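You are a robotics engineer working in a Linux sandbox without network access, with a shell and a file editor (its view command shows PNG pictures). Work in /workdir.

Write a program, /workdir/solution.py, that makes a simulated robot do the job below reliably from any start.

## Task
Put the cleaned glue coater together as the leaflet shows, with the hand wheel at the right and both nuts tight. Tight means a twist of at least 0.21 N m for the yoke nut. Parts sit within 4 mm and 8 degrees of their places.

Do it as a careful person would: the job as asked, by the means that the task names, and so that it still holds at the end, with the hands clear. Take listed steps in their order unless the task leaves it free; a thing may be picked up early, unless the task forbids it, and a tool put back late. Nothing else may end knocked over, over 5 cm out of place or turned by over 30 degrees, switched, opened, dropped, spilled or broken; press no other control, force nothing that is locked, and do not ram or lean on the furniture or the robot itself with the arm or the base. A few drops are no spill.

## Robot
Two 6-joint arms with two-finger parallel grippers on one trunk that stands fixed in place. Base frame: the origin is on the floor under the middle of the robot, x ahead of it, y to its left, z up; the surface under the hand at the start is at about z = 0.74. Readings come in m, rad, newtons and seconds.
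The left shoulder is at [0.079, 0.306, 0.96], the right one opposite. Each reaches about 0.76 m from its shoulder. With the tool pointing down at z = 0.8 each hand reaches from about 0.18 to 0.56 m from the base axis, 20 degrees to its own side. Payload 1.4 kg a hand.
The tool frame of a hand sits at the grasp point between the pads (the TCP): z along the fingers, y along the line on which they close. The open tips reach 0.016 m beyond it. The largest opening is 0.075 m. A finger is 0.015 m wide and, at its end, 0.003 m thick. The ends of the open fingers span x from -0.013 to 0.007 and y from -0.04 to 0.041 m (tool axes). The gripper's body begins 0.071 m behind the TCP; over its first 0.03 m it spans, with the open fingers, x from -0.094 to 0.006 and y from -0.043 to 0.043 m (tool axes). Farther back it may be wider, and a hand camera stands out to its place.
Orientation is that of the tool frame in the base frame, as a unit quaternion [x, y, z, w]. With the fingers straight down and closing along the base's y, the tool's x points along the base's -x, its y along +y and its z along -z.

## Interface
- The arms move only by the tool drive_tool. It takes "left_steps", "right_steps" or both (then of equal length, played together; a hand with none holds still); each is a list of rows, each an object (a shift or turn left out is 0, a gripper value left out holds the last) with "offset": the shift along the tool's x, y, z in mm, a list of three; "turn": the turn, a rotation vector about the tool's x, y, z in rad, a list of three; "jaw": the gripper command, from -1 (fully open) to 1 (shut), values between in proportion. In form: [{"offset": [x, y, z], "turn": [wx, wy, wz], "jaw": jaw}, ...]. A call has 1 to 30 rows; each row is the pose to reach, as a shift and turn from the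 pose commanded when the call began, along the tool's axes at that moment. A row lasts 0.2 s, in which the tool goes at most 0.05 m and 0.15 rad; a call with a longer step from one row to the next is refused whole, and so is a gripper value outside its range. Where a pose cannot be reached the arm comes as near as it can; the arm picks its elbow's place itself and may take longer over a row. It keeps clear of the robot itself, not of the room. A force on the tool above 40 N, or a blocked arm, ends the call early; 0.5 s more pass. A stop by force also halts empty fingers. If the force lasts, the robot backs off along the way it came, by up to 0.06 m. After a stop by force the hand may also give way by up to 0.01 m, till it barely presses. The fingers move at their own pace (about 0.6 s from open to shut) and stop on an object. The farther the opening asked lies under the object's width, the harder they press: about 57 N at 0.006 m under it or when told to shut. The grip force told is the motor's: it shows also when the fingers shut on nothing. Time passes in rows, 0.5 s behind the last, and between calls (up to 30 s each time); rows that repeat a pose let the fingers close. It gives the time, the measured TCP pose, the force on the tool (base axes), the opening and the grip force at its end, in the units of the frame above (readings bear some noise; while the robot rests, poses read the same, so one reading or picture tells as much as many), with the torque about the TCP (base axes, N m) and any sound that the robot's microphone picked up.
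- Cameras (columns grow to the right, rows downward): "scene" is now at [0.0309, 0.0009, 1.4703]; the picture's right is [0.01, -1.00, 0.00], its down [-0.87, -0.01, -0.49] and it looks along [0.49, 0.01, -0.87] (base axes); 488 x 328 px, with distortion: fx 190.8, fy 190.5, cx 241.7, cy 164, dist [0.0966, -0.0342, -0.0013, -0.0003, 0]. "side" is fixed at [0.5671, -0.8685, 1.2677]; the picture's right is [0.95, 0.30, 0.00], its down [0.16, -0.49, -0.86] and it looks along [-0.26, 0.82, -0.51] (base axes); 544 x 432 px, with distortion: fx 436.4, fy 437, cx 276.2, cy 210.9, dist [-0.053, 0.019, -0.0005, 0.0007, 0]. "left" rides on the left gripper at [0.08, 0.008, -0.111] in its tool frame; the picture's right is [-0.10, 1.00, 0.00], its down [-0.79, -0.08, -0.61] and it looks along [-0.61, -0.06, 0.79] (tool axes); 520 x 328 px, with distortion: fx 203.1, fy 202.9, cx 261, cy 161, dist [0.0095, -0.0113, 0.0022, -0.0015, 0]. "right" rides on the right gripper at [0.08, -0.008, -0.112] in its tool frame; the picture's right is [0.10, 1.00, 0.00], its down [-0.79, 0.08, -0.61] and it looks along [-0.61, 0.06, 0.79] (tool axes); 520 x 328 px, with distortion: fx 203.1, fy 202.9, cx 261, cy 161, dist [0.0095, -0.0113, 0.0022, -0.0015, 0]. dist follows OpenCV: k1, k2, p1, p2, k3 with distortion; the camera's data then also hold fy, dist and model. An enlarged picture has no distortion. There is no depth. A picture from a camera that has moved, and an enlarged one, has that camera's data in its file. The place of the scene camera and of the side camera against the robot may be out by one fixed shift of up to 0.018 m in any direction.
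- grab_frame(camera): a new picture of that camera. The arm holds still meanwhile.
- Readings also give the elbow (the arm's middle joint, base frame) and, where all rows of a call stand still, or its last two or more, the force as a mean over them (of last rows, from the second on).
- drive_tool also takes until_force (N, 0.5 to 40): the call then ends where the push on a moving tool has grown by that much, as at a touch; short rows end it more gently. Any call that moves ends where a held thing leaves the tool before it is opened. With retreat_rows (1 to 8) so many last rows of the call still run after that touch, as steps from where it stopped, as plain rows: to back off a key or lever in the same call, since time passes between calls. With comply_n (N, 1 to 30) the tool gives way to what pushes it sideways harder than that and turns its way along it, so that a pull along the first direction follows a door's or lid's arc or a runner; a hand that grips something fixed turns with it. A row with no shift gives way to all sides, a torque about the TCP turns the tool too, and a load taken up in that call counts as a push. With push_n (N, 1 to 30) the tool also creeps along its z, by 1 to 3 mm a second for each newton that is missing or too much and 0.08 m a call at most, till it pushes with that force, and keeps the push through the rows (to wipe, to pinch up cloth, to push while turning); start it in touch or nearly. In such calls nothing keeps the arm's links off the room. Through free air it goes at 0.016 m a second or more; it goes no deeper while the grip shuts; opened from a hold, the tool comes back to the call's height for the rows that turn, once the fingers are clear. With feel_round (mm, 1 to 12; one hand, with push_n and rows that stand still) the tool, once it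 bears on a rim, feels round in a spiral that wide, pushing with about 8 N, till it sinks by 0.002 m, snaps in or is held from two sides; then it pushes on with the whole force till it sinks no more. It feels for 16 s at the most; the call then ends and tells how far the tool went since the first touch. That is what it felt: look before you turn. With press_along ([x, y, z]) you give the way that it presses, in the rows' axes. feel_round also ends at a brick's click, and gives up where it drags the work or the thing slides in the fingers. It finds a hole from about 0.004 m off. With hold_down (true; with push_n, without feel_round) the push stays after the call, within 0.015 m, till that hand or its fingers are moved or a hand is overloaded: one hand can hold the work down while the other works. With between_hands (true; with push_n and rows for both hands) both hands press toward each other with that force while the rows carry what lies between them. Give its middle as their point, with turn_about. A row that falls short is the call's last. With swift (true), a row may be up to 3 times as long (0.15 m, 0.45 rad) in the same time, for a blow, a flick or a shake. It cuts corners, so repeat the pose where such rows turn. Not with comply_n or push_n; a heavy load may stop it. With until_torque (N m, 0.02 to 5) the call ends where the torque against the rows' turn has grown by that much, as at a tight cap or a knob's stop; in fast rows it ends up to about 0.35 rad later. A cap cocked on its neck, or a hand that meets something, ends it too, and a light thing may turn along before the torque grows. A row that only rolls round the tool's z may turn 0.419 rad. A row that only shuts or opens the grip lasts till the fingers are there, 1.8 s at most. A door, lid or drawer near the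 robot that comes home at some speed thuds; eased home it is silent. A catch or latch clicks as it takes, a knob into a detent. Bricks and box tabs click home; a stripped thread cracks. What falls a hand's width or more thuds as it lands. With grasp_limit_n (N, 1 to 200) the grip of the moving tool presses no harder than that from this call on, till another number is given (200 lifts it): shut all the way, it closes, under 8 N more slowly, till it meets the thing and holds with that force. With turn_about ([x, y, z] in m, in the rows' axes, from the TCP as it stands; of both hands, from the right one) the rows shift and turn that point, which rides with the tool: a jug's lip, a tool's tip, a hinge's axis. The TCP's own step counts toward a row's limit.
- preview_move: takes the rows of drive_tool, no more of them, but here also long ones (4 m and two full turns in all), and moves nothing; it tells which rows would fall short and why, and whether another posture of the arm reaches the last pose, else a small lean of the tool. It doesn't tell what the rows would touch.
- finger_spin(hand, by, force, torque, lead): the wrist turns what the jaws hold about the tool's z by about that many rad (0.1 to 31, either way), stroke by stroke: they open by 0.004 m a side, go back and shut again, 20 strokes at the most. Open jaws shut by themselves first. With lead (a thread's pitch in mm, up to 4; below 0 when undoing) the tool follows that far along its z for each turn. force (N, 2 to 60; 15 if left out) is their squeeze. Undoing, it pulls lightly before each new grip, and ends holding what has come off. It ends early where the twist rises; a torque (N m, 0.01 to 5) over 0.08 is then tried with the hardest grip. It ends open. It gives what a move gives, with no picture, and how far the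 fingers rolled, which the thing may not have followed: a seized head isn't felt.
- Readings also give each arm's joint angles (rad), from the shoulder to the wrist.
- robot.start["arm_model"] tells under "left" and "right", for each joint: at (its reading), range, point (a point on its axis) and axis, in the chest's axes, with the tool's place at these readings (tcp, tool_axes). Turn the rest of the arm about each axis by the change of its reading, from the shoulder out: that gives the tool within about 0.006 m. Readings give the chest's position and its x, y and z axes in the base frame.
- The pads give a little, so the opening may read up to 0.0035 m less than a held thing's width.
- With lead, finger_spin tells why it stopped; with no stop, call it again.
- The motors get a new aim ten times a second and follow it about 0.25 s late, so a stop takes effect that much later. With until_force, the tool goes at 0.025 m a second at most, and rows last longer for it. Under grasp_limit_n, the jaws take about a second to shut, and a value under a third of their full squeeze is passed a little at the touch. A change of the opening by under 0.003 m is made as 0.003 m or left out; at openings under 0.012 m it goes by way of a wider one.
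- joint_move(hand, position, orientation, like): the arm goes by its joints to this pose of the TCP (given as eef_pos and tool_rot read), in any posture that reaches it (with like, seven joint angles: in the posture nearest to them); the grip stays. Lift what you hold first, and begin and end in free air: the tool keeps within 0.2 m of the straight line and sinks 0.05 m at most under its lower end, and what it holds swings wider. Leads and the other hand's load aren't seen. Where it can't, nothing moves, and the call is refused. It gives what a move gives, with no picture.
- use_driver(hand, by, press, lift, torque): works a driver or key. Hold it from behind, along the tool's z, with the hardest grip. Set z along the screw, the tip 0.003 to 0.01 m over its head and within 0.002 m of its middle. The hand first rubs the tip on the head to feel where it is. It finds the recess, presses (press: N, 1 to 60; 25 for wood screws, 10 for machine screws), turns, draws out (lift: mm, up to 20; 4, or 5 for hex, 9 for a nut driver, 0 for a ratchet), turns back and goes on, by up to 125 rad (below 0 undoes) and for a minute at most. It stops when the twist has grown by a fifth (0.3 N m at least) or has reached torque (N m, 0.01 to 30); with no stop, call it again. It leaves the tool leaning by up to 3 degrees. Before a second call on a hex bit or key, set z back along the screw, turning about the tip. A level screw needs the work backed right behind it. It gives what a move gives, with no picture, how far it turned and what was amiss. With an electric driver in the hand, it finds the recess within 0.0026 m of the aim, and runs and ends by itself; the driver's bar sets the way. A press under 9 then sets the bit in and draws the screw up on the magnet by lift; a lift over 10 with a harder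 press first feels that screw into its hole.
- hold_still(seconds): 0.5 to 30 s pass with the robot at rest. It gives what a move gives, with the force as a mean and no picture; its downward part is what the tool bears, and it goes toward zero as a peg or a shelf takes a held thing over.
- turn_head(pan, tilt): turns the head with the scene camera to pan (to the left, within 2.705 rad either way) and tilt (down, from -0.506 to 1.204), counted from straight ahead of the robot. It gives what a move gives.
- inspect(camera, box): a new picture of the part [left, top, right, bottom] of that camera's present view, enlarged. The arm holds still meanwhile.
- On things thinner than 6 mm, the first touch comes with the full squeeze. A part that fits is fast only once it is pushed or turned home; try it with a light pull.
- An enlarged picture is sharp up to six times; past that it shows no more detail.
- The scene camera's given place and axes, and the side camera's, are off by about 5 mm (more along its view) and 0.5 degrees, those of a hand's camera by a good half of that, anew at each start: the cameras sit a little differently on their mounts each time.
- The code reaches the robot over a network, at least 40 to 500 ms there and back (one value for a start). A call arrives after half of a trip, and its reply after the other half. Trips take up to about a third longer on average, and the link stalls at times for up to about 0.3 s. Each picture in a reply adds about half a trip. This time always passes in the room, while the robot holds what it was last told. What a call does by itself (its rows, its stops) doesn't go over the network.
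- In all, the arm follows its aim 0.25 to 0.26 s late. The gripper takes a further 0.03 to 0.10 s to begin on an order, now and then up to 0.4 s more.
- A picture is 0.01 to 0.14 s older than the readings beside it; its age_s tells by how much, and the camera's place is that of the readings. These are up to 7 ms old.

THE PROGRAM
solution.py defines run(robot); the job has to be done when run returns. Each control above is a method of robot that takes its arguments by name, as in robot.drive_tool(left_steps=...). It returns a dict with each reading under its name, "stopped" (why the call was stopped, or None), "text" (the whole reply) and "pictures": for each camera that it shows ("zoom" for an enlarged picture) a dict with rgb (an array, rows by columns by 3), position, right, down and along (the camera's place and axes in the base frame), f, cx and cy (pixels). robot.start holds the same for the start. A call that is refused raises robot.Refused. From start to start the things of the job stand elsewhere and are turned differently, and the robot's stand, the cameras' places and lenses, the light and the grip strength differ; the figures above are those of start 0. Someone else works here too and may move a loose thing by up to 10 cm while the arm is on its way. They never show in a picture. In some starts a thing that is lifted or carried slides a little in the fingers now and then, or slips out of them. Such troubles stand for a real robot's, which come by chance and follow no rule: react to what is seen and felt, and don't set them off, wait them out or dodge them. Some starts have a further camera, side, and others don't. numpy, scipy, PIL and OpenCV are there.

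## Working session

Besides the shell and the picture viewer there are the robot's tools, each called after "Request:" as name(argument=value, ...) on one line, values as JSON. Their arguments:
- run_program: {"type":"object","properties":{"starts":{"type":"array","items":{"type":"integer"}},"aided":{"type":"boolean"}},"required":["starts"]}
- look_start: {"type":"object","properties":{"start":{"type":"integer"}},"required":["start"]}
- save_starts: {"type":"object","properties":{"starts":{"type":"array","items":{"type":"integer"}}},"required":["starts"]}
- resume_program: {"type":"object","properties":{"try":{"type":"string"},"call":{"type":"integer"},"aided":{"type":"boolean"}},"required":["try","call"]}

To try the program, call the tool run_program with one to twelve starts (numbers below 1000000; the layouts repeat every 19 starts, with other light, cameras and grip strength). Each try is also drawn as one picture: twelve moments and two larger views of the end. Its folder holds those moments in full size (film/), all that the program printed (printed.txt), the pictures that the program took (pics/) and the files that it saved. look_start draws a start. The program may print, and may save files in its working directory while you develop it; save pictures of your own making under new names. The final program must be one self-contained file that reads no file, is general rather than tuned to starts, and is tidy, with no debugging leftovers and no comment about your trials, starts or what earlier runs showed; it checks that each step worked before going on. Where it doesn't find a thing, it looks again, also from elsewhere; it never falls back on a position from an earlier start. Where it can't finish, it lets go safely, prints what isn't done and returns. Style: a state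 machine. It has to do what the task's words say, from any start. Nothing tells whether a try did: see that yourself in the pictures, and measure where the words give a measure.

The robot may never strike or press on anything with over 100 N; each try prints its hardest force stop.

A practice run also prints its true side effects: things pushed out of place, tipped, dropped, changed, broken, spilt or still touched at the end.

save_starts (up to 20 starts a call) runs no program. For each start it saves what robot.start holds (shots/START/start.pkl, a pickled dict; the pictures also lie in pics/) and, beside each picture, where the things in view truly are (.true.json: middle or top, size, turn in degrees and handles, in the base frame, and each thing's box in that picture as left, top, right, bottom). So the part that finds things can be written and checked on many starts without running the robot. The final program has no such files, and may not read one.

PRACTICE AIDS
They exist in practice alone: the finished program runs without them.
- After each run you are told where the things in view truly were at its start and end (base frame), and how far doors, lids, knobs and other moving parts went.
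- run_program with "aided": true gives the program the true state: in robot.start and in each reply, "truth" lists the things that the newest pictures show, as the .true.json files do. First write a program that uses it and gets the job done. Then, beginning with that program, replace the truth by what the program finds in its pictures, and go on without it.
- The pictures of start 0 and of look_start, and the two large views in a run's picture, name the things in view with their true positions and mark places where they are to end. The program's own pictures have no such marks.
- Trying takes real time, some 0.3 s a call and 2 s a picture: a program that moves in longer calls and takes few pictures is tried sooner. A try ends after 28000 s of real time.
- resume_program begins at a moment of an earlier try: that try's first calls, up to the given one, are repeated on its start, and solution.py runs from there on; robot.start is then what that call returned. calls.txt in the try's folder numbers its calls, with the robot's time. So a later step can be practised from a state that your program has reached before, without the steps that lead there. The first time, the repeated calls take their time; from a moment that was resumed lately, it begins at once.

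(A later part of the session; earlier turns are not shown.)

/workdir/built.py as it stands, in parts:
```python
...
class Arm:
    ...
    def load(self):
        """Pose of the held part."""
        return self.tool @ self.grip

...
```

```bash
cd /workdir; cat src/h_survey.py; cat src/x_dev.py
```

```text
# ---------------------------------------------------------------- the head camera

WORK_AREA = Shape([box(200, 800, -620, 700, 740, 760)], spacing=500)


def panorama(robot, camera, points, zoom):
    """One picture of these points, put together from enlarged ones."""
    pixels = camera.project(points)[0]
    low, high = (np.clip(p, 0, camera.size) for p in (pixels.min(0) - 4, pixels.max(0) + 4))
    tile = np.round(camera.size / zoom)
    counts = np.ceil((high - low) / (tile - 3)).astype(int)
    start = np.clip((low + high - counts * (tile - 3)) / 2, 0, None)
    views = []
    for k in itertools.product(*map(range, counts)):
        corner = np.minimum(start + np.array(k) * (tile - 3), camera.size - tile)
        reply = robot.inspect(camera="scene", box=[int(v) for v in np.r_[corner, corner + tile]])
        views.append(View(reply["pictures"]["zoom"]))
    f = camera.f * zoom
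    low = np.min([-v.centre / v.f * f for v in views], 0)
    high = np.max([(v.size - v.centre) / v.f * f for v in views], 0)
    size = tuple((high - low).astype(int))
    total, weight = np.zeros((*size[::-1], 3), np.float32), np.zeros(size[::-1], np.float32)
    for view in views:
        warp = np.c_[np.eye(2) * f / view.f, -low - view.centre * f / view.f]
        inner = np.pad(np.ones(view.size[::-1] - 4, np.float32), 2)
        share = cv2.warpAffine(cv2.distanceTransform(inner.astype(np.uint8), cv2.DIST_C, 3), warp, size)
        total += cv2.warpAffine(view.rgb, warp, size, borderMode=cv2.BORDER_REPLICATE) * share[..., None]
        weight += share
    rgb = (total / np.maximum(weight, 1e-6)[..., None]).astype(np.uint8)
    rgb = cv2.inpaint(rgb, (weight == 0).astype(np.uint8), 1, cv2.INPAINT_TELEA)
    return View({"rgb": rgb, "f": f, "cx": -low[0], "cy": -low[1]}, views[0].T)


def from_above(view):
    """The level of the mats in a view, as a far camera straight above would see it."""
    level, size = TABLE_Z + MAT_HEIGHT, np.array([720, 400])
    top = View({"rgb": np.zeros((*size[::-1], 3), np.uint8), "f": 5000, "cx": size[0] / 2, "cy": size[1] / 2},
               pose((0.52, 0.03, level + 10), np.c_[-EY, -EX, -EZ]))
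    grid = np.stack(np.meshgrid(*map(np.arange, size)), -1)
    pixels = view.project(top.on_level(grid, level))[0].astype(np.float32)
    top.rgb = cv2.remap(cv2.GaussianBlur(view.rgb, (0, 0), 0.8), pixels, None, cv2.INTER_LINEAR,
                        borderMode=cv2.BORDER_REPLICATE)
    return top


def silhouette(view, shape, T):
    """Which pixels of a view a placed shape covers."""
    mask = np.zeros(view.size[::-1], np.uint8)
    for piece in shape.pieces:
        pixels, depth = view.project(apply(T, piece))
        if depth.min() > 0.01:
            cv2.fillConvexPoly(mask, cv2.convexHull(np.round(pixels).astype(np.int32)), 1)
    return mask


def disc(radius):
    return cv2.getStructuringElement(cv2.MORPH_ELLIPSE, (2 * int(radius) + 1,) * 2)


def greenish(colours):
    return (colours[..., 1] < -0.3) & (colours[..., 2] > 0.9 * colours[..., 1])


def level(T, z=TABLE_Z):
    """The upright pose at a height that is nearest to a pose."""
    return pose(np.r_[T[:2, 3], z], rot(EZ * yaw_of(T)))


def spot_frame(view, bodies):
    """The best fit of the frame, with the parts in it, to one of the largest green things in the work area."""
    area = silhouette(view, WORK_AREA, ALONE) > 0
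    colours = view.tones() - np.median(view.tones()[area], 0)
    count, _, stats, middles = cv2.connectedComponentsWithStats(
        cv2.morphologyEx((area & greenish(colours)).astype(np.uint8), cv2.MORPH_OPEN, disc(2)))
    known = prior(0.015, (0.01, 0.01, 0.1))
    for blob in np.argsort(-stats[1:, cv2.CC_STAT_AREA])[:3] + 1:
        middle = pose(view.on_level(middles[blob], TABLE_Z + 0.025) - 0.025 * EZ)
        guesses = [middle @ spin @ pose(0.018 * EY) for spin in turns(EZ, 60)]
        matches = slid(view, FRAME.shape, guesses, 0.06, (), 3 * MM)[0]
        found = max((fit([view], bodies, T, known, 9 * MM) for T, _ in matches[:6]), key=lambda f: f.score)
        note("spot frame", found.share, found.T[:3, 3], yaw_of(found.T) / DEG)
        if found.share > 0.48:
            return found.T
    return None


def spot_mats(view, frame):
    """The poses of the mats on either side of the frame."""
    top, mats = from_above(view), []
    for side in SIDES:
        guesses = [pose((0.48, 0.05 + 0.3 * side, TABLE_Z), rot(EZ * a * DEG)) for a in np.arange(-24, 24.1, 1.5)]
        T = max((top.outlines(2).best(top, MAT, T, 0.2, most=220) for T in guesses), key=lambda s: s[0])[1]
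        found = fit([view], [(MAT, ALONE)], level(T), prior((0.01, 0.01, 0.002), (0.004, 0.004, 0.03)), 10 * MM,
                    [(FRAME.shape, frame, 0)])
        note("mat", found.share, found.T[:3, 3], yaw_of(found.T) / DEG)
        if found.share > 0.15:
            mats.append(level(found.T))
    return mats


class Scan:
    """A view of the bench, its colours against those of the mats, and where it shows more than wood."""

    SURE = 0.85

    def __init__(self, view, bench):
        self.view, self.bench = view, bench
        self.scale = view.f / norm(view.eye - view.on_level(view.centre, TABLE_Z))
        blank = np.zeros(view.size[::-1], np.uint8)
        free = sum((silhouette(view, shape, T) for shape, T, _ in view.screens), blank) == 0
        on_mat = np.minimum(sum((silhouette(view, MAT, T) for T in bench.mats), blank), 1)
        regions = [free & (self.grown(mask, 6 * MM) > 0) for mask in (on_mat, 1 - on_mat)]
        beside = regions[1] & (self.grown(on_mat, 20 * MM) > 0)
        tones = view.tones()
        woods = usual = [np.median(tones[m if m.sum() > 500 else free], 0) for m in (regions[0], beside)]
        for _ in range(4):
            apart = [np.where(region, self.contrast(tones - wood), 9) for region, wood in zip(regions, woods)]
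            weights = [(a < 1.5).astype(np.float32) for a in apart]
            woods = [(self.spread(tones * w[..., None]) + 0.03 * wood) / (self.spread(w)[..., None] + 0.03)
                     for w, wood in zip(weights, usual)]
        self.colours, on_frame = tones - usual[0], silhouette(view, FRAME.shape, bench.frame.T)
        self.odd = np.clip(1.25 * (np.minimum(*apart) - 1), 0, 1) * free
        self.odd *= 1 - self.grown(on_frame, 3 * MM) * self.grown(greenish(self.colours).astype(np.uint8), 2 * MM)
        self.unknown = (free & (silhouette(view, WORK_AREA, ALONE) > 0)).astype(np.uint8)
        slopes = sum(cv2.Sobel(tones, cv2.CV_32F, *way) ** 2 for way in ((1, 0), (0, 1))).sum(2)
        self.crisp = slopes / (slopes + 0.3)
        self.covered, self.tried = 1 - free.astype(np.uint8), []
        for thing in bench.things[1:]:
            self.explain(thing)
        self.on_frame = self.grown(on_frame, 2.5 * MM)
        bulk = (self.odd > 0.3) * (1 - (on_mat | self.on_frame | self.covered))
        bulk = cv2.morphologyEx(bulk, cv2.MORPH_CLOSE, disc(4))
        core = 1 - self.grown(1 - bulk, 42 * MM)
        self.bulk = self.grown(core, 42 * MM) | self.grown(core, 60 * MM) * bulk
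        self.unknown *= 1 - self.grown(self.bulk, 3 * MM)

    @staticmethod
    def contrast(d):
        return np.hypot(np.hypot(d[..., 1] / 0.065, d[..., 2] / 0.085), np.maximum(d[..., 0] / 0.3, -d[..., 0] / 0.6))

    def grown(self, mask, by):
        """A mask, widened by about so many m."""
        return (cv2.distanceTransform(1 - mask, cv2.DIST_L2, 5) <= by * self.scale).astype(np.uint8)

    def spread(self, picture, by=35 * MM):
        """A picture, blurred over about so many m."""
        small = cv2.resize(picture, None, fx=0.25, fy=0.25, interpolation=cv2.INTER_AREA)
        return cv2.resize(cv2.GaussianBlur(small, (0, 0), by * self.scale / 4), picture.shape[1::-1])

    def explain(self, thing):
        cover = silhouette(self.view, thing.kind.shape, thing.T)
        self.covered |= cover
        self.unknown *= 1 - self.grown(cover, 2.5 * MM)

    def table_edge(self):
        """The line (normal and offset) along which the wood ends toward the robot."""
        y, best = np.arange(-0.35, 0.45, 0.01), []
        near = np.mean([T[0, 3] for T in self.bench.mats or [self.bench.frame.T]]) + MAT.low[0]
        for angle, x in itertools.product(np.arange(-25, 25.1, 1) * DEG, near + np.arange(-0.13, 0.02, 0.004)):
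            line = np.c_[x - y * np.tan(angle), y, np.full(len(y), TABLE_Z)]
            pixels = self.view.project(line + np.array([-24, -16, -8, 4, 12, 20])[:, None, None] * MM * EX)[0]
            cols, rows = np.moveaxis(np.clip(pixels, 0, self.view.size - 1).astype(int), -1, 0)
            odd = self.odd[rows, cols].mean(1)
            best.append((odd[:3].sum() - odd[3:].sum(), np.cos(angle), np.sin(angle), -(x + 0.014) * np.cos(angle)))
        return np.array(max(best)[1:])

    def walls(self):
        """Points on upright walls that rise from the foot of every large thing that is no part."""
        rows, cols = np.nonzero(self.bulk[:-1, ::4] > (self.bulk | self.covered | self.on_frame)[1:, ::4])
        feet = self.view.on_level(np.c_[4 * cols, rows], TABLE_Z)
        feet = feet[(self.bench.inside(feet) > 0.2) & (feet[:, 0] < 0.9) & (np.abs(feet[:, 1]) < 0.9)]
        return (feet + np.arange(0, 0.3, 0.008)[:, None, None] * EZ).reshape(-1, 3)

    def candidates(self, kind, count):
        """The things of a kind that show best where nothing known stands, with their merit."""
        view, bench = self.view, self.bench
        colour, spread = np.reshape(kind.colour, (2, 3)).astype(np.float32)
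        like = (0.2 + 0.8 * self.odd) / (1 + (((self.colours - colour) / spread) ** 2).sum(2) / 8) ** 2
        like *= 1 - 0.5 * self.on_frame
        size = np.sort(kind.shape.high - kind.shape.low)[1]
        heat = self.spread(like * self.unknown, 0.3 * size) * self.spread(self.crisp * self.unknown, 0.4 * size) ** 0.7
        screens, found = [(t.kind.shape, t.T, 0.8 * MM) for t in bench.things], []
        while len(found) < count + 3 and sum(merit > self.SURE for merit, _ in found) < count and heat.max() > 0.01:
            row, col = np.unravel_index(heat.argmax(), heat.shape)
            cv2.circle(heat, (int(col), int(row)), int(0.6 * size * self.scale) + 1, 0, -1)
            place = view.on_level((col, row), TABLE_Z + MAT_HEIGHT + 0.5 * size)
            if bench.inside(place) < 0 or any(k is kind and norm(p - place) < 0.5 * size for k, p in self.tried):
                continue
            self.tried.append((kind, place))
            best = identify(view, bench, kind, place, max(0.8 * kind.shape.radius, 0.014),
                            [s for s in screens if norm(s[1][:3, 3] - place) < 0.25])
            cover = silhouette(view, kind.shape, best.T)
            if cover.any() and all(norm(t.place - best.T[:3, 3]) > 0.6 * size for _, t in found):
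                around = self.grown(cover, 0.15 * size + 2 * MM)
                spill = (self.odd * self.unknown)[around > self.grown(cover, 2 * MM)].mean()
                found.append((best.share + 0.5 * like[cover > 0].mean() - 0.5 * spill, Thing(kind, best.T)))
                note("  candidate", kind.name, found[-1][0], best.share, like[cover > 0].mean(), spill, best.T[:3, 3])
                heat *= 1 - around
        return found

    def add_missing(self):
        """Puts on the bench every part that is missing from it and shows in this view."""
        bench = self.bench
        for kinds in (LARGE_PARTS, SMALL_PARTS):
            found = []
            for least in (self.SURE, 0.72, 0.55):
                found += [f for kind in kinds if bench.lacks(kind) for f in self.candidates(kind, bench.lacks(kind))]
                for merit, thing in sorted(found, key=lambda f: -f[0]):
                    if merit > least and bench.lacks(thing.kind):
                        if self.covered[silhouette(self.view, thing.kind.shape, thing.T) > 0].mean() < 0.45:
                            bench.things.append(thing)
                            self.explain(thing)
                            note("found", thing.kind.name, merit, thing.place)


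class Head:
    """The camera on the head; fix is the motion that makes up for the error of its stated place."""

    GAZES = ((0.03, 1.0), (0.25, 1.15), (-0.2, 0.85))

    def __init__(self, robot):
        self.robot, self.camera, self.fix = robot, None, np.eye(4)

    def look(self, points):
        view = panorama(self.robot, self.camera, points, 5)
        view.carry(self.fix)
        return view

    def survey(self):
        """All that the head sees of the bench."""
        for pan, tilt in self.GAZES:
            self.robot.turn_head(pan=pan, tilt=tilt)
            self.camera, self.fix = View(self.robot.grab_frame(camera="scene")["pictures"]["scene"]), np.eye(4)
            view = self.look(WORK_AREA.corners)
            T = spot_frame(view, [(FRAME.shape, ALONE)])
            if T is not None:
                self.fix = level(T) @ inv(T)
                view.carry(self.fix)
                return map_bench(view, level(T))
        raise Trouble("the frame is not found")


def map_bench(view, frame):
    bench = Bench(Thing(FRAME, frame))
    bench.mats = spot_mats(view, frame)
    scan = Scan(view, bench)
    bench.front = scan.table_edge()
    scan.add_missing()
    bench.fixtures = np.vstack([scan.walls()] + [apply(T, PEGS) for T in bench.mats if T[1, 3] < frame[1, 3]]
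                               + [apply(t.T, STANDS[t.kind]) for t in bench.things if t.kind in STANDS])
    return bench


def follow_frame(view, bench):
    """Takes over where the frame shows in a view of the head; tells whether it has moved."""
    T, bodies = bench.frame.T, bench.assembly()
    found = fit([view], bodies, T, prior((0.01, 0.01, 0.001), (0.004, 0.004, 0.05)), 15 * MM)
    note("follow frame", found.share, mm(step_between(T, found.T)))
    seen = found.T if found.share > 0.48 else spot_frame(view, bodies)
    if seen is None or norm((seen - T)[:2, 3]) < 6 * MM and angle_between(level(seen), T) < 2 * DEG:
        return False
    bench.move_frame(level(seen))
    return True


def review(view, bench):
    """Forgets the loose parts that do not show where they were, and looks for all that are missing."""
    for thing in bench.loose():
        shape = thing.kind.shape
        screens = [(t.kind.shape, t.T, 0.8 * MM) for t in bench.things if t is not thing]
        found = fit([view], [(shape, ALONE)], thing.T, prior(2 * MM, 2 * DEG), 5 * MM, screens)
        if found.share < 0.42 and found.expected > 0.3 * Edges(view, shape, thing.T).weight.sum():
            note("forget", thing.kind.name, found.share, thing.place)
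            bench.things.remove(thing)
    Scan(view, bench).add_missing()


import re, pickle, sys, time, traceback
np.set_printoptions(precision=3, suppress=True, linewidth=200)
KINDS={'coater frame':FRAME,'glue trough':TROUGH,'feed table':FEED,'steel roller':STEEL,'rubber roller':RUBBER,'yoke':YOKE,'lower bearing':LOWER,'middle bearing':MIDDLE,'upper bearing':UPPER,'spring sleeve':SLEEVE,'yoke nut':NUT}
def mm(s): return np.r_[s[:3]*1000,s[3:]/DEG].round(1)
LOG={'n':0,'f':None,'truth':{}, 'trace':[]}
def note(*a):
    if LOG['f'] is None: return
    print(LOG['n'],*[round(float(x),2) if isinstance(x,(float,np.floating)) else x for x in a],file=LOG['f'],flush=True)
class Spy:
    def __init__(s,r): s.r=r; s.start=r.start; s.Refused=r.Refused
    def __getattr__(s,name):
        def call(**kw):
            r=getattr(s.r,name)(**kw); LOG['n']+=1
            if 'truth' in r and r.get('pictures'): LOG['last']=r['truth']
            LOG['trace'].append((name,kw,{k:v for k,v in r.items() if k!='pictures'}))
            if r.get('stopped'): note('STOPPED',r['stopped'])
            for l in r['text'].split('\n'):
                if not re.match(r'(stops so far|clock|left.|right.|chest|head pan|taken|truth|stopped)|.*f, cx and cy',l) or 'out of reach' in l: note('TEXT',l[:200])
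            return r
        return call
LOG['fits']=[]; LOG['follow']=[]; LOG['jpg']={}
_fit=fit
def fit(views,bodies,T,known=None,reach=3*MM,screens=(),anchor=None,most=500):
    r=_fit(views,bodies,T,known,reach,screens,anchor,most)
    if LOG['f'] is not None:
        names={id(k.shape):n for n,k in KINDS.items()}
        for v in views:
            if not hasattr(v,'key'):
                v.key=len(LOG['jpg']); LOG['jpg'][v.key]=(LOG['n'],cv2.imencode('.jpg',v.rgb,[cv2.IMWRITE_JPEG_QUALITY,96])[1],v.f,v.centre,v.T)
        sc={id(FINGER_SCREENS[1]):'f1',id(FINGER_SCREENS[-1]):'f-1',id(PALM_SCREEN):'palm',**names}
        for v in views: LOG['jpg'][v.key]=LOG['jpg'][v.key][:4]+(v.T,[(sc.get(id(s)),p,w) for s,p,w in v.screens])
        LOG['fits'].append((LOG['n'],[v.key for v in views],[(names.get(id(s)),p) for s,p in bodies],T,r.T,r.share,r.score,[(sc.get(id(s)),p,w) for s,p,w in screens],known))
    return r
_follow=Arm.follow
def follow(self,path,push=None):
    q0=self.q.copy(); lag=self.lag.copy(); n=LOG['n']
    _follow(self,path,push); free=push is None
    LOG['follow'].append((n,self.hand,q0,np.array(path),self.aim,self.q.copy(),lag,self.held.kind.name if self.held else None,self._yielding(self.q,NO_PUSH),free,push))
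Arm.follow=follow
def dump(): pickle.dump({k:LOG[k] for k in('trace','fits','follow','jpg')},open('trace.pkl','wb'))
def tp(t):
    k=KINDS[t['name']]; T=pose(t['centre'],rot(EZ*t['yaw']*DEG)); c=(k.shape.low+k.shape.high)/2
    return k,T@pose(-c+(1.5e-3*EZ+0*c if 0 else 0)) if k is not FRAME else T@pose((0,0.0178,-0.074))
_map=map_bench
def map_bench(view,frame):
    if LOG['f'] not in (None,sys.stdout): pickle.dump((view.rgb,view.f,view.centre,view.T,LOG.get('last')),open('pano.pkl','wb'))
    return _map(view,frame)
def truth_note(job):
    robot=job.head.robot; robot.grab_frame(camera='side' if 'side' in robot.start['pictures'] else 'scene'); fr=[t for t in LOG['last'] if t['name']=='coater frame']
    F=tp(fr[0])[1] if fr else job.bench.frame.T
    for t in LOG['last']:
        if job.thing and KINDS.get(t['name']) is job.thing.kind:
            p=apply(inv(F),np.array(t['centre']))
            if t['name']=='coater frame': note('   TRUE',F[:3,3],t['yaw'],t['tilt'],'believed',job.bench.frame.place,yaw_of(job.bench.frame.T)/DEG)
            elif LOG.get('state') is State.RAKE: note('   TRUE',t['name'],t['centre'],t['tilt'])
            elif abs(p[0])<0.13 and abs(p[1])<0.1: note('   TRUE',t['name'],(p*1000).round(0),(t['yaw']-yaw_of(F)/DEG+180)%360-180,t['tilt'])
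class Pk(pickle.Pickler):
    def persistent_id(s,o):
        if isinstance(o,Kind): return [n for n,k in KINDS.items() if k is o][0]
        if isinstance(o,Spy): return 'robot'
        if isinstance(o,View): return None
    def reducer_override(s,o):
        if type(o).__module__==Job.__module__ and not isinstance(o,(type,Kind,enum.Enum)) and hasattr(o,'__dict__') and not callable(o):
            d={k:v for k,v in o.__dict__.items() if k not in('scores','checked','grips','cloud','_tones','rgb')}
            return (__import__('types').SimpleNamespace,(),{**d,'_cls':type(o).__name__})
        return NotImplemented
def revive(o,seen):
    if id(o) in seen: return seen[id(o)]
    if type(o).__name__=='SimpleNamespace':
        n=seen[id(o)]=object.__new__(globals()[o._cls])
        for k,v in o.__dict__.items():
            if k!='_cls': setattr(n,k,revive(v,seen))
        return n
    if isinstance(o,list):
        n=seen[id(o)]=[]; n+=[revive(v,seen) for v in o]; return n
    return o
def thaw(path,robot):
    class Un(pickle.Unpickler):
        def persistent_load(s,p): return robot if p=='robot' else KINDS[p]
    job,state,n=Un(open(path,'rb')).load()
    job=revive(job,{})
    for a,b in zip(sum(job.steps,[]),sum(leaflet_steps(),[])):
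        a.__dict__.update({k:v for k,v in b.__dict__.items() if k not in('thing','tries')})
    job.bench.mats=[m[0] if isinstance(m,tuple) else m for m in job.bench.mats]
    for l in job.linkages: l.__dict__.setdefault('drift',np.eye(4))
    for k,v in Job.DEFAULTS.items(): job.__dict__.setdefault(k,v)
    return job,State[state],n
def checkpoint(job,state):
    if LOG.get('state') in(State.CHECK,State.PULL,State.RAKE) and 'last' in LOG: truth_note(job)
    LOG['state']=state; note('STATE',state.name)
    Pk(open(f'ck_{LOG["n"]}.pkl','wb')).dump((job,state.name,LOG['n']))
Job.DEFAULTS={}
RESUME=None
def run(robot):
    LOG['f']=open('notes.txt','w'); robot=Spy(robot)
    try:
        if RESUME:
            job,state,LOG['n']=thaw(RESUME,robot)
        else: job,state=Job(robot),State.SURVEY
        job.run(state)
    except Exception: note(traceback.format_exc()); print('crash')
    dump()
```

```bash
cd /workdir; sed -n 60,296p src/b_parts.py
```

```text
    for k in range(0, len(tools) if len(points) else 0, chunk):
        back = inv(tools[k:k + chunk]).astype(np.float32)
        x, y, z = np.moveaxis(back[:, :3, :3] @ points.T.astype(np.float32) + back[:, :3, 3:], 1, 0)
        finger = FINGER_FIELD(x, np.abs(y) - gaps[k:k + chunk, None].astype(np.float32) / 2, z)
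        least[k:k + chunk] = np.minimum(finger, PALM_FIELD(x, y, z)).min(1)
    return least


def gripper_corners(tools, gaps):
    """The corners of the gripper for each tool pose and opening."""
    half = np.broadcast_to(gaps, len(tools))[:, None, None] / 2 * EY
    fingers = FINGER_CORNERS + half
    local = np.concatenate([fingers, fingers * (1, -1, 1), PALM_CORNERS + 0 * half], 1)
    return local @ np.swapaxes(tools[:, :3, :3], 1, 2) + tools[:, None, :3, 3]


def gripper_screens(tool, gap, swell=1.2 * MM):
    """The gripper as something that hides things from a camera."""
    fingers = [(FINGER_SCREENS[s], tool @ pose(s * gap / 2 * EY), swell) for s in (-1, 1)]
    return fingers + [(PALM_SCREEN, tool, swell)]


# ---------------------------------------------------------------- the parts
# Each part has the frame's axes when it is in place: x along the rollers
# toward the hand wheel, y toward the back, z up.

SIDES = (-1, 1)
POST_X, STUD_Y, POST_TOP, STUD_TOP, SOCKET_Y, SOCKET_TOP = 78, 22, 124, 149.8, -54, 28.3


def frame_shape():
    rounded, sharp = [box(-100, 100, -80.3, 44.2, 2.9, 14.5)], []
    for s in SIDES:
        rounded.append(box(72 * s, 84 * s, -32, 32, 14.5, 28.2))
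        for t in SIDES:
            rounded.append(box(72 * s, 84 * s, 12.2 * t, 32 * t, 28.2, POST_TOP))
            radius, top = (3.85, STUD_TOP) if s == t else (3.55, 136)
            sharp.append(lathe(((POST_TOP, radius), (top - 2, radius), (top, 2.5)),
                               (POST_X * s, STUD_Y * t), 20))
        sharp += [box(-30, 30, 30 * s, 31.5 * s, 14.5, 18.7), box(60.5 * s, 61.8 * s, -14.5, 14.5, 14.5, 18.7),
                  box(20.3 * s, 24.5 * s, SOCKET_Y - 16.6, SOCKET_Y + 16.6, 14.5, SOCKET_TOP),
                  box(-20.3, 20.3, SOCKET_Y + 12.4 * s, SOCKET_Y + 16.6 * s, 14.5, SOCKET_TOP)]
    return Shape(rounded + sharp, spacing=2, rounding=[1.8] * len(rounded) + [0] * len(sharp))


def grooved(solid_z, groove_z, radius=5.4):
    """A bearing's body between two levels, with a half-round groove at the second."""
    a = np.linspace(-np.pi / 2, np.pi / 2, 7)
    y, z = radius * np.sin(a), groove_z + np.sign(solid_z - groove_z) * radius * np.cos(a)
    return [box(-10, 10, radius * s, 11.7 * s, solid_z, groove_z) for s in SIDES] + [
        np.array([(x, y[k], level) for x in (-10, 10) for k in (i, i + 1) for level in (solid_z, z[k])])
        for i in range(6)]


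def flanges(z0, z1):
    return [box(6.65 * s, 10 * s, 11.7 * t, 16 * t, z0, z1) for s in SIDES for t in SIDES]


def roller(half, right_end):
    return ([shaft(-half, half, 20, 48), shaft(-94, -67.1, 5, 20), shaft(67.1, right_end, 5, 20)]
            + [shaft(half * s, 67.1 * s, 7.35, 20) for s in SIDES])


def trough_shape():
    def outline(inset, z):
        bend = (55.2, 24.5) + ring(3.3 - inset, 8)[:3]
        flat = np.vstack([bend, bend[::-1] * (-1, 1), -bend, bend[::-1] * (1, -1)])
        return np.c_[flat, np.full(len(flat), z)]

    loops = [outline(inset, z) for inset in (0, 1.25) for z in (-9.6, 11)]
    walls = [np.vstack([loop[[k - 1, k]] for loop in loops]) for k in range(12)]
    return Shape([np.vstack([outline(0, -10.6), loops[0]])] + walls, spacing=2)


def yoke_shape():
    holes = [(rim(4.4, 4 * u, (POST_X * s, STUD_Y * t)), u * EZ) for s in SIDES for t in SIDES for u in SIDES]
    ends = [box(64.7 * s, 91 * s, -34, 34, -4, 4) for s in SIDES]
    return Shape([box(-64.7, 64.7, -14.2, 14.2, -4, 4)] + ends, holes)


def turns(axis, count):
    return [turn(axis, 2 * np.pi * k / count) for k in range(count)]


def with_flip(alike, axis):
    return alike + [S @ turn(axis, np.pi) for S in alike]


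class Hold:
    """Two opposite faces that the fingers can close on (mm).

    anchors lie midway between the faces; depths say how far along the fingers
    an anchor may lie; cants are the angles by which the fingers may be askew
    about the part's x.
    """

    def __init__(self, axis, width, anchors, depths, worth=0.0, area=110, cants=(0,), spare=9):
        self.axis, self.width, self.anchors = axis, width * MM, np.array(anchors, float) * MM
        self.depths, self.worth, self.area = np.array(depths) * MM, worth, area * MM ** 2
        self.cants, self.spare = np.array(cants) * DEG, spare * MM


class Kind:
    """A sort of part: its shape, its symmetry, how it may be held and how it may lie.

    colour gives its tones against those of a mat, and how far they may differ; raised
    is how high its stands hold it (mm).
    """

    def __init__(self, name, shape, alike, holds, downs=(), mass=0.03, colour=None, raised=0):
        self.name, self.shape, self.alike, self.holds = name, shape, np.array(alike), holds
        self.mass, self.colour, self.raised = mass, colour, raised * MM
        self.axis = unit(rotvec(self.alike[1])).round() if len(alike) > 30 else None
        self.rests = [pose(R=swing(down, -EZ)) for down in [-EZ, *downs]]
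        self.stances = []
        for T in (spin @ rest for rest in self.rests for spin in turns(EZ, 36)):
            if all(angle_between(self.nearest(T, other), other) > 6 * DEG for other in self.stances):
                self.stances.append(T)
        self.cloud = shape.skin(4 * MM)
        self._grips = None

    @property
    def grips(self):
        if self._grips is None:
            self._grips = Grips(self)
        return self._grips

    def lowest(self, T):
        return float(apply(T, self.shape.corners)[:, 2].min())

    def nearest(self, T, other):
        """Of the poses that look like T, the one turned most like the other."""
        return max(T @ self.alike, key=lambda A: np.sum(A[:3, :3] * other[:3, :3]))


def along_x(reach, step, y=0, z=0):
    return [(x, y, z) for x in range(-reach, reach + 1, step)]


def bearing_holds(levels, height, middle=0):
    depths = (4, 9, 12, 15, 18)
    return [Hold(EX, 20, [(0, y, z) for z in levels for y in (-6, 0, 6)], depths, area=150),
            Hold(EY, 32, [(8.3 * s, 0, z) for z in levels for s in SIDES], (6, 9, 12, 14), -0.8, 80),
            Hold(EZ, height, [(0, 11 * s, middle) for s in SIDES], (4, 9, 13), -0.4, 100)]


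FRAME = Kind("frame", frame_shape(), [np.eye(4)],
             [Hold(EX, 49, [(0, SOCKET_Y, 22.3)], (10, 12, 14), area=150),
              Hold(EX, 12, [(POST_X * s, 23 * t, 40) for s in SIDES for t in SIDES], (4, 9), area=200)], mass=0)
TROUGH = Kind("trough", trough_shape(), turns(EZ, 2),
              [Hold(EY, 55.6, along_x(45, 9, z=4), (7, 11), area=160),
               Hold(EY, 1.5, along_x(30, 15, 27.2, 5), (9, 12), -0.4, 140),
               Hold(EX, 1.5, [(57.9, 0, 5)], (9, 12), -0.6, 140)], [EZ], 0.1, (-0.27, -0.12, -0.15, 0.35, 0.09, 0.12))
LOWER = Kind("lower bearing", Shape(grooved(-8, 8) + flanges(-8, 8), spacing=1), turns(EZ, 2),
             bearing_holds([0], 16), [EZ, EX, EY], 0.06, (-0.2, 0.26, 0.52, 0.55, 0.17, 0.26))
MIDDLE = Kind("middle bearing", Shape(grooved(0, 21) + grooved(0, -21) + flanges(-21, 21), spacing=1),
              with_flip(turns(EZ, 2), EX), bearing_holds([0, 12], 42), [EX, EY],
              colour=(0.3, -0.1, -0.09, 0.4, 0.07, 0.09))
UPPER = Kind("upper bearing", Shape(grooved(3.4, -12.5) + flanges(-12.5, 3.4)
                                    + [lathe(((3.4, 3.5), (10.4, 3.5), (12.5, 2.55)), sides=20)], spacing=1),
             turns(EZ, 2), bearing_holds([-4.5], 16, -4.5), [EX, EY, (0, 0.58, 0.81), (0.81, 0, 0.58)],
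             colour=(-0.6, -0.15, -0.2, 0.42, 0.08, 0.1))
SLEEVE = Kind("sleeve", Shape([lathe(((-10, 8), (10, 8)))], [(rim(3.9, 10 * s), s * EZ) for s in SIDES], 1),
              with_flip(turns(EZ, 36), EX),
              [Hold(EY, 16, [(0, 0, z) for z in (-4, 0, 4)], (2, 6, 9, 12), area=90, spare=7),
               Hold(EZ, 20, [(0, 0, 0)], (6, 10), -0.6, 80)], [EX], 0.01, (-0.35, -0.72, -0.88, 0.5, 0.22, 0.24))
NUT = Kind("nut", Shape([lathe(((-2.1, 15), (8, 15)), sides=12), lathe(((-8, 8.3), (-2.1, 8.3)), sides=24)],
                        [(rim(4.2, 8 * s), s * EZ) for s in SIDES], 1), turns(EZ, 36),
           [Hold(EY, 29.4, [(0, 0, 3)], (4, 7, 10, 12), area=50)], [EZ, (0.67, 0, -0.74)], 0.06,
           (0.15, 0.09, 0.55, 0.6, 0.17, 0.38))
STEEL = Kind("steel roller", Shape(roller(52.3, 106) + [shaft(106, 116, 23.6, 48)], spacing=2), turns(EX, 36),
             [Hold(EY, 40, along_x(40, 10), (10,), area=80, spare=10)], mass=0.5,
             colour=(-0.2, -0.13, -0.17, 0.35, 0.08, 0.1), raised=4.4)
RUBBER = Kind("rubber roller", Shape(roller(53.7, 94), spacing=2), with_flip(turns(EX, 36), EZ),
              [Hold(EY, 40, along_x(40, 10), (4, 9), spare=10)], mass=0.25,
              colour=(-0.4, 0.85, 0.3, 0.4, 0.3, 0.2), raised=8)
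YOKE = Kind("yoke", yoke_shape(), with_flip(turns(EZ, 2), EX),
            [Hold(EY, 28.4, along_x(40, 20), (8, 11, 14), area=100, cants=(-24, -16, -8, 0, 8, 16, 24)),
             Hold(EX, 26.3, [(77.85, 25, 0)], (8, 11, 14), -0.8, 90)], mass=0.15,
            colour=(0, 0.15, 0.92, 0.4, 0.1, 0.2), raised=8)
FEED = Kind("feed table", Shape([box(-50, 50, -22, 22, 21.1, 24.5), box(-19.8, 19.8, -11.8, 11.8, -24.5, 21.1)],
                                spacing=2), turns(EZ, 2),
            [Hold(EY, 44, along_x(30, 15, z=22.8), (3, 7, 10), -0.2, 50, (-16, -8, 0, 8, 16)),
             Hold(EX, 39.6, [(0, 0, z) for z in (-12, -3, 6, 13)], (6, 11), area=150),
             Hold(EY, 23.6, [(8, 0, z) for z in (-12, -3, 6)], (6, 11), area=150),
             Hold(EZ, 3.4, [(38, -14, 22.8), (38, 14, 22.8), (38, 0, 22.8)], (6,), -0.8, 150)],
            [EZ, (0.835, 0, -0.55), (0, 0.976, -0.218)], 0.1, (0.15, -0.14, -0.17, 0.35, 0.08, 0.11))
LARGE_PARTS, SMALL_PARTS = (RUBBER, YOKE, STEEL, TROUGH, FEED), (SLEEVE, MIDDLE, UPPER, NUT, LOWER)
FORKS = Shape([box(73 * s, 83 * s, -14, 14, -28, 6) for s in SIDES], spacing=4).skin(4 * MM)
STANDS = {STEEL: FORKS, RUBBER: FORKS, YOKE: Shape([box(-60, 60, -8, 8, -12, -4)], spacing=4).skin(4 * MM)}


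class Grips:
    """All ways to hold a kind of part: tool poses in the part's axes, and their worth."""

    def __init__(self, kind):
        found = [self._on(kind, hold) for hold in kind.holds]
        G, width, spare, worth = (np.concatenate(column) for column in zip(*found))
        probe = np.sin(np.arange(16.0)).reshape(4, 4) * (1, 1, 1, 30)
        marks = np.einsum("sij,njk,ik->sn", kind.alike, G, probe).min(0)
        keep = np.unique(marks.round(6), return_index=True)[1]
        keep = keep[gripper_clearance(G[keep], width[keep] + 8 * MM, kind.cloud) > 2.4 * MM]
        self.G, self.width, self.worth = G[keep], width[keep], worth[keep]
        self.opening = np.minimum(self.width + 2 * spare[keep], WIDEST)

    @staticmethod
    def _on(kind, hold):
        u, v = np.roll(hold.axis, 1), np.roll(hold.axis, 2)
        steps = np.arange(-26, 26.1, 1.3) * MM
        a = np.arange(72)[:, None] * 5 * DEG
        rows = []
        for anchor, sign, cant in itertools.product(hold.anchors, SIDES, hold.cants):
            face = anchor + (steps[:, None, None] * u + steps[:, None] * v).reshape(-1, 3)
            for side in SIDES:
                face = face[kind.shape.clearance(face + side * (hold.width / 2 - 0.6 * MM) * hold.axis) <= 0]
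            z = np.cos(a) * u + np.sin(a) * v
            y = np.tile(sign * hold.axis, (len(z), 1))
            axes = np.stack([np.cross(y, z), y, z], 2)
            sunk = hold.width / 2 * abs(np.tan(cant))
            for depth in hold.depths:
                local = (face - anchor) @ axes + (-1.5 * MM, 0, depth)
                behind = TIP - local[..., 2]
                pad = ((behind > 0.5 * MM) & (behind < 28 * MM) & (local[..., 0] < 5.5 * MM)
                       & (local[..., 0] > -6 * MM - 0.73 * behind))
                count = pad.sum(1)
                middle = (pad @ face) / np.maximum(count, 1)[:, None]
                lever = np.linalg.norm(np.cross(middle, hold.axis), axis=1)
                cover = np.minimum(count * (1.3 * MM) ** 2 / hold.area, 1)
                worth = (hold.worth - 2 * (1 - cover) - lever * (10 + 60 * kind.mass)
                         - (0.3 + 1.5 * abs(cant)) * (cant != 0))
                G = np.tile(np.eye(4), (len(z), 1, 1))
                G[:, :3, :3] = rot(cant * EX) @ axes
                G[:, :3, 3] = anchor - G[:, :3, :3] @ (-1.5 * MM, 0, depth - sunk)
                good = (cover > 0.45) & ((cant == 0) | (np.abs(z[:, 0]) < 0.8))
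                rows.append((G[good], worth[good]))
        G, worth = (np.concatenate(column) for column in zip(*rows))
        return G, np.full(len(G), hold.width), np.full(len(G), hold.spare), worth
```

```bash
cd /workdir; sed -n '/^class Fit/,$p;/^def prior/,/^$/p' src/c_see.py | head -120; cat notes.sh; ls runs | tail -12
```

```text
class Fit:
    """A fitted pose, how sure it is, and how well the pictures bear it out."""

    def __init__(self, T, information, found, expected):
        self.T, self.information = T, information
        self.found, self.expected = found, expected
        self.share = found / max(expected, 1e-9)
        self.score = found - 0.45 * expected


def prior(shift, turn_by, axes=None):
def prior(shift, turn_by, axes=None):
    """Information matrix of a pose known within so many m and rad."""
    """Information matrix of a pose known within so many m and rad."""
    spread = np.r_[np.broadcast_to(shift, 3), np.broadcast_to(turn_by, 3)].astype(float)
    spread = np.r_[np.broadcast_to(shift, 3), np.broadcast_to(turn_by, 3)].astype(float)
    frame = np.kron(np.eye(2), np.eye(3) if axes is None else axes[:3, :3])
    frame = np.kron(np.eye(2), np.eye(3) if axes is None else axes[:3, :3])
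    return frame @ np.diag(spread ** -2.0) @ frame.T
    return frame @ np.diag(spread ** -2.0) @ frame.T



SCATTER = np.vstack([np.zeros(6), np.random.default_rng(0).normal(size=(79, 6)) * np.linspace(0.5, 1.4, 79)[:, None]])


def agree(slopes, offsets, weights, noise, known, pull, steps):
    """From each of the steps, climbs to where most found edges agree; gives the best step and its information."""
    products = (slopes[:, :, None] * slopes[:, None]).reshape(len(slopes), 36)
    for soft in (2.6, 2.0, 1.6, 1.3, 1.1, 1.0):
        miss = (offsets - (steps @ slopes.T)[..., None]) / (soft * noise)[:, None]
        shares = weights / (1 + miss * miss) ** 2
        nearest = shares.argmax(2)[..., None]
        support = np.take_along_axis(shares, nearest, 2)[..., 0]
        merit = support.sum(1) - 0.25 * np.einsum("ki,ij,kj->k", steps - pull, known, steps - pull)
        trust = support / noise ** 2
        information = (trust @ products).reshape(-1, 6, 6) + known
        aims = (trust * np.take_along_axis(offsets[None], nearest, 2)[..., 0]) @ slopes + known @ pull
        steps = np.linalg.solve(information, aims[..., None])[..., 0]
        if soft < 2.1:
            order = np.argsort(-merit)[:len(steps) // 2 + 1]
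            steps, information = steps[order], information[order]
    return steps[0], information[0]


def fit(views, bodies, T, known=None, reach=3 * MM, screens=(), anchor=None, most=500):
    """Moves a rigid group of shapes, by up to reach, till their edges lie on those in the views.

    bodies are (shape, pose in the group) pairs; screens are (shape, pose, swell)
    of things that may hide them; known is the information about anchor.
    """
    anchor = T if anchor is None else anchor
    known = prior(0.02, 0.3) if known is None else known
    finest = 2.5 * min(norm(v.eye - T[:3, 3]) / v.f for v in views)
    reaches = [reach * 0.45 ** k for k in range(5) if reach * 0.45 ** k > finest] + [0, 0]
    for turn_number, reach in enumerate(reaches):
        rows, found, expected = [], 0.0, 0.0
        for view, (k, (shape, place)) in itertools.product(views, enumerate(bodies)):
            others = [(s, T @ p, -0.15 * MM) for j, (s, p) in enumerate(bodies) if j != k]
            edges = Edges(view, shape, T @ place, list(screens) + others, most)
            if not len(edges):
                continue
            near = np.maximum(0.12 / edges.depth, 1)
            wide = np.maximum(reach * edges.scale, 2.5 * near)
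            offsets, firm = edges.search(view, wide)
            weight = edges.weight * np.where(edges.outline, 1.0, 0.6) / near ** 2
            found += weight @ (firm * np.exp(-0.5 * (offsets / near[:, None] / 1.2) ** 2)).max(1)
            expected += weight.sum()
            rows.append(np.c_[edges.slopes(T[:3, 3]), offsets, firm * weight[:, None] / 12,
                              np.maximum(wide / 9, 0.85 * near), edges.scale])
        if not rows:
            return Fit(T, known, 0.0, 0.0)
        slopes, offsets, weights, noise, scale = np.split(np.vstack(rows), (6, 9, 12, 13), axis=1)
        steps = np.zeros((1, 6))
        if reach and turn_number < 2:
            moved = slopes / scale / (0.2 * reach)
            steps = SCATTER @ np.linalg.inv(np.linalg.cholesky(known + moved.T @ moved / len(moved)))
        step, information = agree(slopes, offsets, weights, noise[:, 0], known, step_between(T, anchor), steps)
        T = nudged(T, step)
    return Fit(T, information, found, expected)


class Outlines:
    """A reduced picture's edges, sorted by direction, for sliding shapes over."""

    BINS = 12

    def __init__(self, view, shrink):
        self.shrink = max(shrink, 1.0)
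        size = np.round(view.size / self.shrink).astype(int)
        self.ratio = size / view.size
        tones = cv2.resize(view.tones(max(0.8, round(0.4 * self.shrink, 1))), tuple(size),
                           interpolation=cv2.INTER_AREA)
        dx = cv2.Sobel(tones, cv2.CV_32F, 1, 0) / 4
        dy = cv2.Sobel(tones, cv2.CV_32F, 0, 1) / 4
        xx, yy, xy = (dx * dx).sum(2), (dy * dy).sum(2), (dx * dy).sum(2)
        rise = np.sqrt(np.hypot(xx - yy, 2 * xy))
        way = 0.5 * np.arctan2(2 * xy, xx - yy)
        cols, rows = np.meshgrid(*(np.arange(n, dtype=np.float32) for n in size))
        beside = [cv2.remap(rise, cols + s * np.cos(way), rows + s * np.sin(way), cv2.INTER_LINEAR,
                            borderMode=cv2.BORDER_REPLICATE) for s in (-1, 1)]
        firm = (rise >= np.maximum(*beside)) * rise ** 2 / (rise ** 2 + 0.08 ** 2)
        maps = []
        for k in range(self.BINS):
            m = (firm * np.maximum(np.cos(2 * (way - k * np.pi / self.BINS)), 0) ** 3).astype(np.float32)
            near = cv2.dilate(m, np.ones((3, 3), np.uint8))
            far = cv2.dilate(m, cv2.getStructuringElement(cv2.MORPH_ELLIPSE, (5, 5)))
            maps.append((100 * np.maximum(np.maximum(m, 0.8 * near), 0.45 * far) - 35).astype(np.int8))
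        self.maps = np.array(maps)
        self.pad = 0

    def slide(self, edges, span):
        """Scores of the edges at shifts up to span px of the full picture."""
        count = int(span / self.shrink)
        if count + 1 > self.pad:
            self.pad = count + 1
            self.padded = np.pad(self.maps, ((0, 0), (self.pad,) * 2, (self.pad,) * 2), constant_values=-10)
        _, height, width = self.padded.shape
        steps = np.arange(-count, count + 1)
        cells = np.round((edges.pixels + 0.5) * self.ratio - 0.5).astype(int) + self.pad
#!/bin/bash
# notes.sh RUN FROM TO [pattern]
awk -v a=${2:-0} -v b=${3:-99999} '($1+0>=a && $1+0<=b) || $1+0==0' runs/$1/notes.txt | grep -v "calibrate\|stops so far\|STATE\|  pull\|settled\|  gap" | grep -E "${4:-.}" | sed 's/  */ /g; s/\[ /[/g' | cut -c1-170
024_start33
024_start34
024_start35
025_start1
025_start11
025_start18
025_start21
025_start27
025_start4
026_start27
027_start11
027_start18
```

```bash
cd /workdir; ./notes.sh 025_start1 0 60 "middle" | head -12; echo; ./notes.sh 025_start18 0 700 "lower|CHECK" | head -30; for r in 1 4 11 18 21 27; do echo "== $r"; awk '/PLAN/{name=$3} /STATE FIT/{n=0;c=0;f=1} /peck/{n++} /catch/{c++} /STATE (CHECK|RECOVER)/{if(f)printf "%s:%d/%d%s ", name,n,c,($3=="RECOVER"?"!":""); f=0}' runs/025_start$r/notes.txt; echo; done
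```

```text
18 candidate middle bearing 0.65 0.52 0.5 0.24 [0.334 -0.287 0.77 ]
18 candidate middle bearing 0.61 0.52 0.39 0.19 [0.392 -0.325 0.77 ]
18 candidate middle bearing 0.49 0.35 0.28 0.0 [0.315 -0.207 0.77 ]
18 candidate middle bearing 0.46 0.33 0.26 0.0 [0.428 -0.224 0.765]
18 candidate middle bearing 0.49 0.4 0.18 0.0 [0.413 -0.081 0.77 ]
18 candidate middle bearing 0.65 0.52 0.5 0.24 [0.334 -0.287 0.77 ]
18 candidate middle bearing 0.61 0.52 0.39 0.19 [0.392 -0.325 0.77 ]
18 candidate middle bearing 0.29 0.23 0.19 0.07 [0.583 -0.248 0.759]
18 candidate middle bearing 0.52 0.43 0.18 0.0 [0.41 -0.085 0.774]
18 candidate middle bearing 0.46 0.33 0.26 0.0 [0.428 -0.224 0.765]
18 candidate middle bearing 0.65 0.52 0.5 0.24 [0.334 -0.287 0.77 ]
18 candidate middle bearing 0.61 0.52 0.39 0.19 [0.392 -0.325 0.77 ]

21 candidate lower bearing 0.95 0.57 0.77 0.01 [0.526 -0.104 0.757]
21 candidate lower bearing 1.01 0.62 0.79 0.0 [0.506 -0.402 0.755]
21 found lower bearing 1.01 [0.506 -0.402 0.755]
21 found lower bearing 0.95 [0.526 -0.104 0.757]
154 CHECK trough 0.75 2963.45 [-1. 1.4 -0.5 1. -0.3 -0.1] 0.51
155 PLAN lower bearing 1 right 20.0 -2.82 20.83 15.34
158 take lower bearing 0.74 [1.1 2.5 0.7 1.5 -1.3 -0.1]
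189 CHECK lower bearing 0.78 1362.84 [-0.3 -0.3 0. 0.2 0.5 -0.7] 0.14
190 TRUE lower bearing [78. 1. 36.] 0.0 0
190 PLAN lower bearing 2 right 20.0 -7.15 51.43 40.0
192 take lower bearing 0.63 [1. -0.5 0.6 1.9 1.4 -0. ]
204 PLAN lower bearing 1 right 20.0 -3.89 35.0 55.34
207 take lower bearing 0.7 [-0.5 -8.3 -2.4 -8.5 0.7 -0.3]
207 PLAN lower bearing 1 right 20.0 -4.14 38.29 60.34
209 take lower bearing 0.66 [-0.4 2.7 0.3 1.3 5.6 -0.6]
241 CHECK lower bearing 0.41 1330.1 [-0.4 -0.1 0.5 0.1 0.2 0.1] 0.24
244 CHECK lower bearing 0.34 2167.85 [-0.4 -0.1 0.5 0.1 0.2 0.1] 0.23
244 TROUBLE the lower bearing does not show in its seat
245 TRUE lower bearing [78. 1. 36.] 0.0 0
245 TRUE lower bearing [-78. 0. 36.] -180.0 180
263 PLAN lower bearing 1 right 20.0 -7.43 30.34 30.34
268 take lower bearing 0.53 [-0.2 0.7 1. 0.8 -0.7 -0.3]
387 CHECK lower bearing 0.4 1374.93 [0. -0.3 0.5 -0.9 0. -0.6] 0.31
390 CHECK lower bearing 0.33 2244.51 [0. -0.3 0.4 -0.2 0.2 -0.6] 0.18
390 TROUBLE the lower bearing does not show in its seat
391 TRUE lower bearing [78. 1. 36.] 0.0 0
391 TRUE lower bearing [-77. -0. 36.] 179.0 180
409 PLAN lower bearing 1 right 20.0 -7.43 30.34 30.34
414 take lower bearing 0.49 [-0.4 0.2 0.9 0.6 -0.6 -1. ]
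453 forget lower bearing 0.24 [0.397 -0.36 0.757]
== 1

== 4
trough:0/1 lower:1/1 lower:1/1 steel:1/0 middle:1/0 middle:1/0 rubber:1/0 upper:1/1 upper:1/0 sleeve:4/1 sleeve:1/0 yoke:1/0 nut:12/2 nut:6/1 feed:1/0 
== 11
trough:0/1 lower:1/0 lower:1/0 steel:2/0 middle:1/1 middle:1/0 rubber:2/0 upper:0/0! upper:1/1 upper:1/1 sleeve:20/4! sleeve:4/1 sleeve:16/4 yoke:1/0 nut:1/0 nut:2/0 feed:1/1 
== 18
trough:0/2 lower:1/0 lower:1/0 lower:6/6 lower:0/0! lower:3/3 steel:1/0 middle:1/0 middle:1/0 rubber:2/0 upper:1/1 upper:0/0! upper:3/3 sleeve:1/0 sleeve:20/4! sleeve:1/0 yoke:20/4! 
== 21
trough:0/1 lower:1/0 lower:1/0 steel:2/1 middle:1/0 middle:1/1 rubber:2/1 upper:1/1 upper:1/0 sleeve:2/0 sleeve:0/0! 
== 27
trough:0/1 lower:2/2 lower:1/0 steel:2/1 middle:1/1 middle:1/0 rubber:2/0 upper:1/0 upper:1/0 sleeve:1/0 sleeve:1/0 yoke:4/1 nut:18/3 nut:6/1 
```

```bash
cd /workdir; ./notes.sh 025_start1 0 60 "found" | head -20; grep -c . runs/025_start1/notes.txt; python3 - <<'E'
import pickle
p=pickle.load(open('/workdir/runs/025_start1/pano.pkl','rb'))
for t in p[4] or []: 
    if 'bearing' in t['name'] or 'frame' in t['name']: print(t['name'],t['centre'],t['yaw'],t['tilt'])
import cv2
print(p[0].shape); cv2.imwrite('/workdir/v/a.png',cv2.cvtColor(p[0],cv2.COLOR_RGB2BGR))
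E
./notes.sh 025_start1 0 60 "candidate middle" | sort -u | cut -c1-90; ./notes.sh 025_start1 60 400 "TROUBLE|PLAN|take|forget|found" | head -24
```

```text
18 found yoke 1.17 [0.585 0.403 0.761]
18 found feed table 1.1 [0.324 0.331 0.773]
18 found trough 0.93 [0.313 0.558 0.76 ]
18 found steel roller 0.87 [0.431 0.414 0.776]
18 found rubber roller 0.82 [0.512 0.413 0.776]
18 found sleeve 1.13 [0.473 -0.288 0.759]
18 found sleeve 1.13 [0.493 -0.348 0.759]
18 found nut 1.09 [0.785 -0.189 0.748]
18 found lower bearing 0.96 [0.322 -0.337 0.757]
18 found upper bearing 0.92 [0.321 -0.212 0.761]
18 found upper bearing 0.84 [0.431 -0.227 0.761]
18 found lower bearing 0.77 [0.428 -0.084 0.757]
18 found nut 0.76 [0.58 -0.254 0.757]
18 found middle bearing 0.65 [0.546 0.199 0.773]
18 found middle bearing 0.65 [0.334 -0.287 0.77 ]
241
coater frame [0.485, 0.103, 0.814] -90.0 0
lower bearing [0.317, -0.335, 0.757] 0.0 0
middle bearing [0.329, -0.285, 0.77] -101.0 0
upper bearing [0.316, -0.21, 0.761] -119.0 0
lower bearing [0.424, -0.083, 0.757] 20.0 0
middle bearing [0.387, -0.323, 0.77] -173.0 0
upper bearing [0.426, -0.225, 0.761] -113.0 0
(939, 1837, 3)
18 candidate middle bearing 0.29 0.23 0.19 0.07 [0.583 -0.248 0.759]
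18 candidate middle bearing 0.35 0.32 0.13 0.07 [0.54 -0.563 0.75 ]
18 candidate middle bearing 0.46 0.33 0.26 0.0 [0.428 -0.224 0.765]
18 candidate middle bearing 0.49 0.35 0.28 0.0 [0.315 -0.207 0.77 ]
18 candidate middle bearing 0.49 0.4 0.18 0.0 [0.413 -0.081 0.77 ]
18 candidate middle bearing 0.52 0.43 0.18 0.0 [0.41 -0.085 0.774]
18 candidate middle bearing 0.55 0.36 0.4 0.02 [0.644 0.011 0.756]
18 candidate middle bearing 0.61 0.52 0.39 0.19 [0.392 -0.325 0.77 ]
18 candidate middle bearing 0.65 0.52 0.5 0.24 [0.334 -0.287 0.77 ]
18 candidate middle bearing 0.65 0.63 0.06 0.03 [0.546 0.199 0.773]
67 take middle bearing 0.04 [-0.1 -0.3 -0. -0.7 -0.3 -0.4]
67 TROUBLE the middle bearing is not where it was
85 take middle bearing 0.04 [-0.1 0.2 0. 0.5 0.2 0. ]
85 TROUBLE the middle bearing is not where it was
103 take middle bearing 0.04 [-0. 0.1 -0. -0.4 -0.1 -0.3]
103 TROUBLE the middle bearing is not where it was
121 take middle bearing 0.04 [-0.1 0.6 -0. -0.5 -0.2 0.2]
121 TROUBLE the middle bearing is not where it was
139 take middle bearing 0.04 [-0. 0.4 -0.1 0.6 0.2 -0.3]
139 TROUBLE the middle bearing is not where it was
157 take middle bearing 0.04 [0.3 -0.6 -0. -0.8 -0.2 0.5]
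157 TROUBLE the middle bearing is not where it was
175 take middle bearing 0.04 [0. -0. 0. 0.2 0.1 -0.7]
175 TROUBLE the middle bearing is not where it was
193 take middle bearing 0.04 [0.1 0.2 0. 0.3 0.1 -0.1]
193 TROUBLE the middle bearing is not where it was
211 take middle bearing 0.04 [-0.1 0.2 0. -0. 0. -0.3]
211 TROUBLE the middle bearing is not where it was
229 take middle bearing 0.04 [-0. -0.7 -0. -1.2 -0.5 0.2]
229 TROUBLE the middle bearing is not where it was
247 take middle bearing 0.04 [-0. 0.3 0. 0.3 0.2 0. ]
247 TROUBLE the middle bearing is not where it was
265 take middle bearing 0.04 [-0. -0.4 -0.1 -1.7 -0.6 0.5]
265 TROUBLE the middle bearing is not where it was
```

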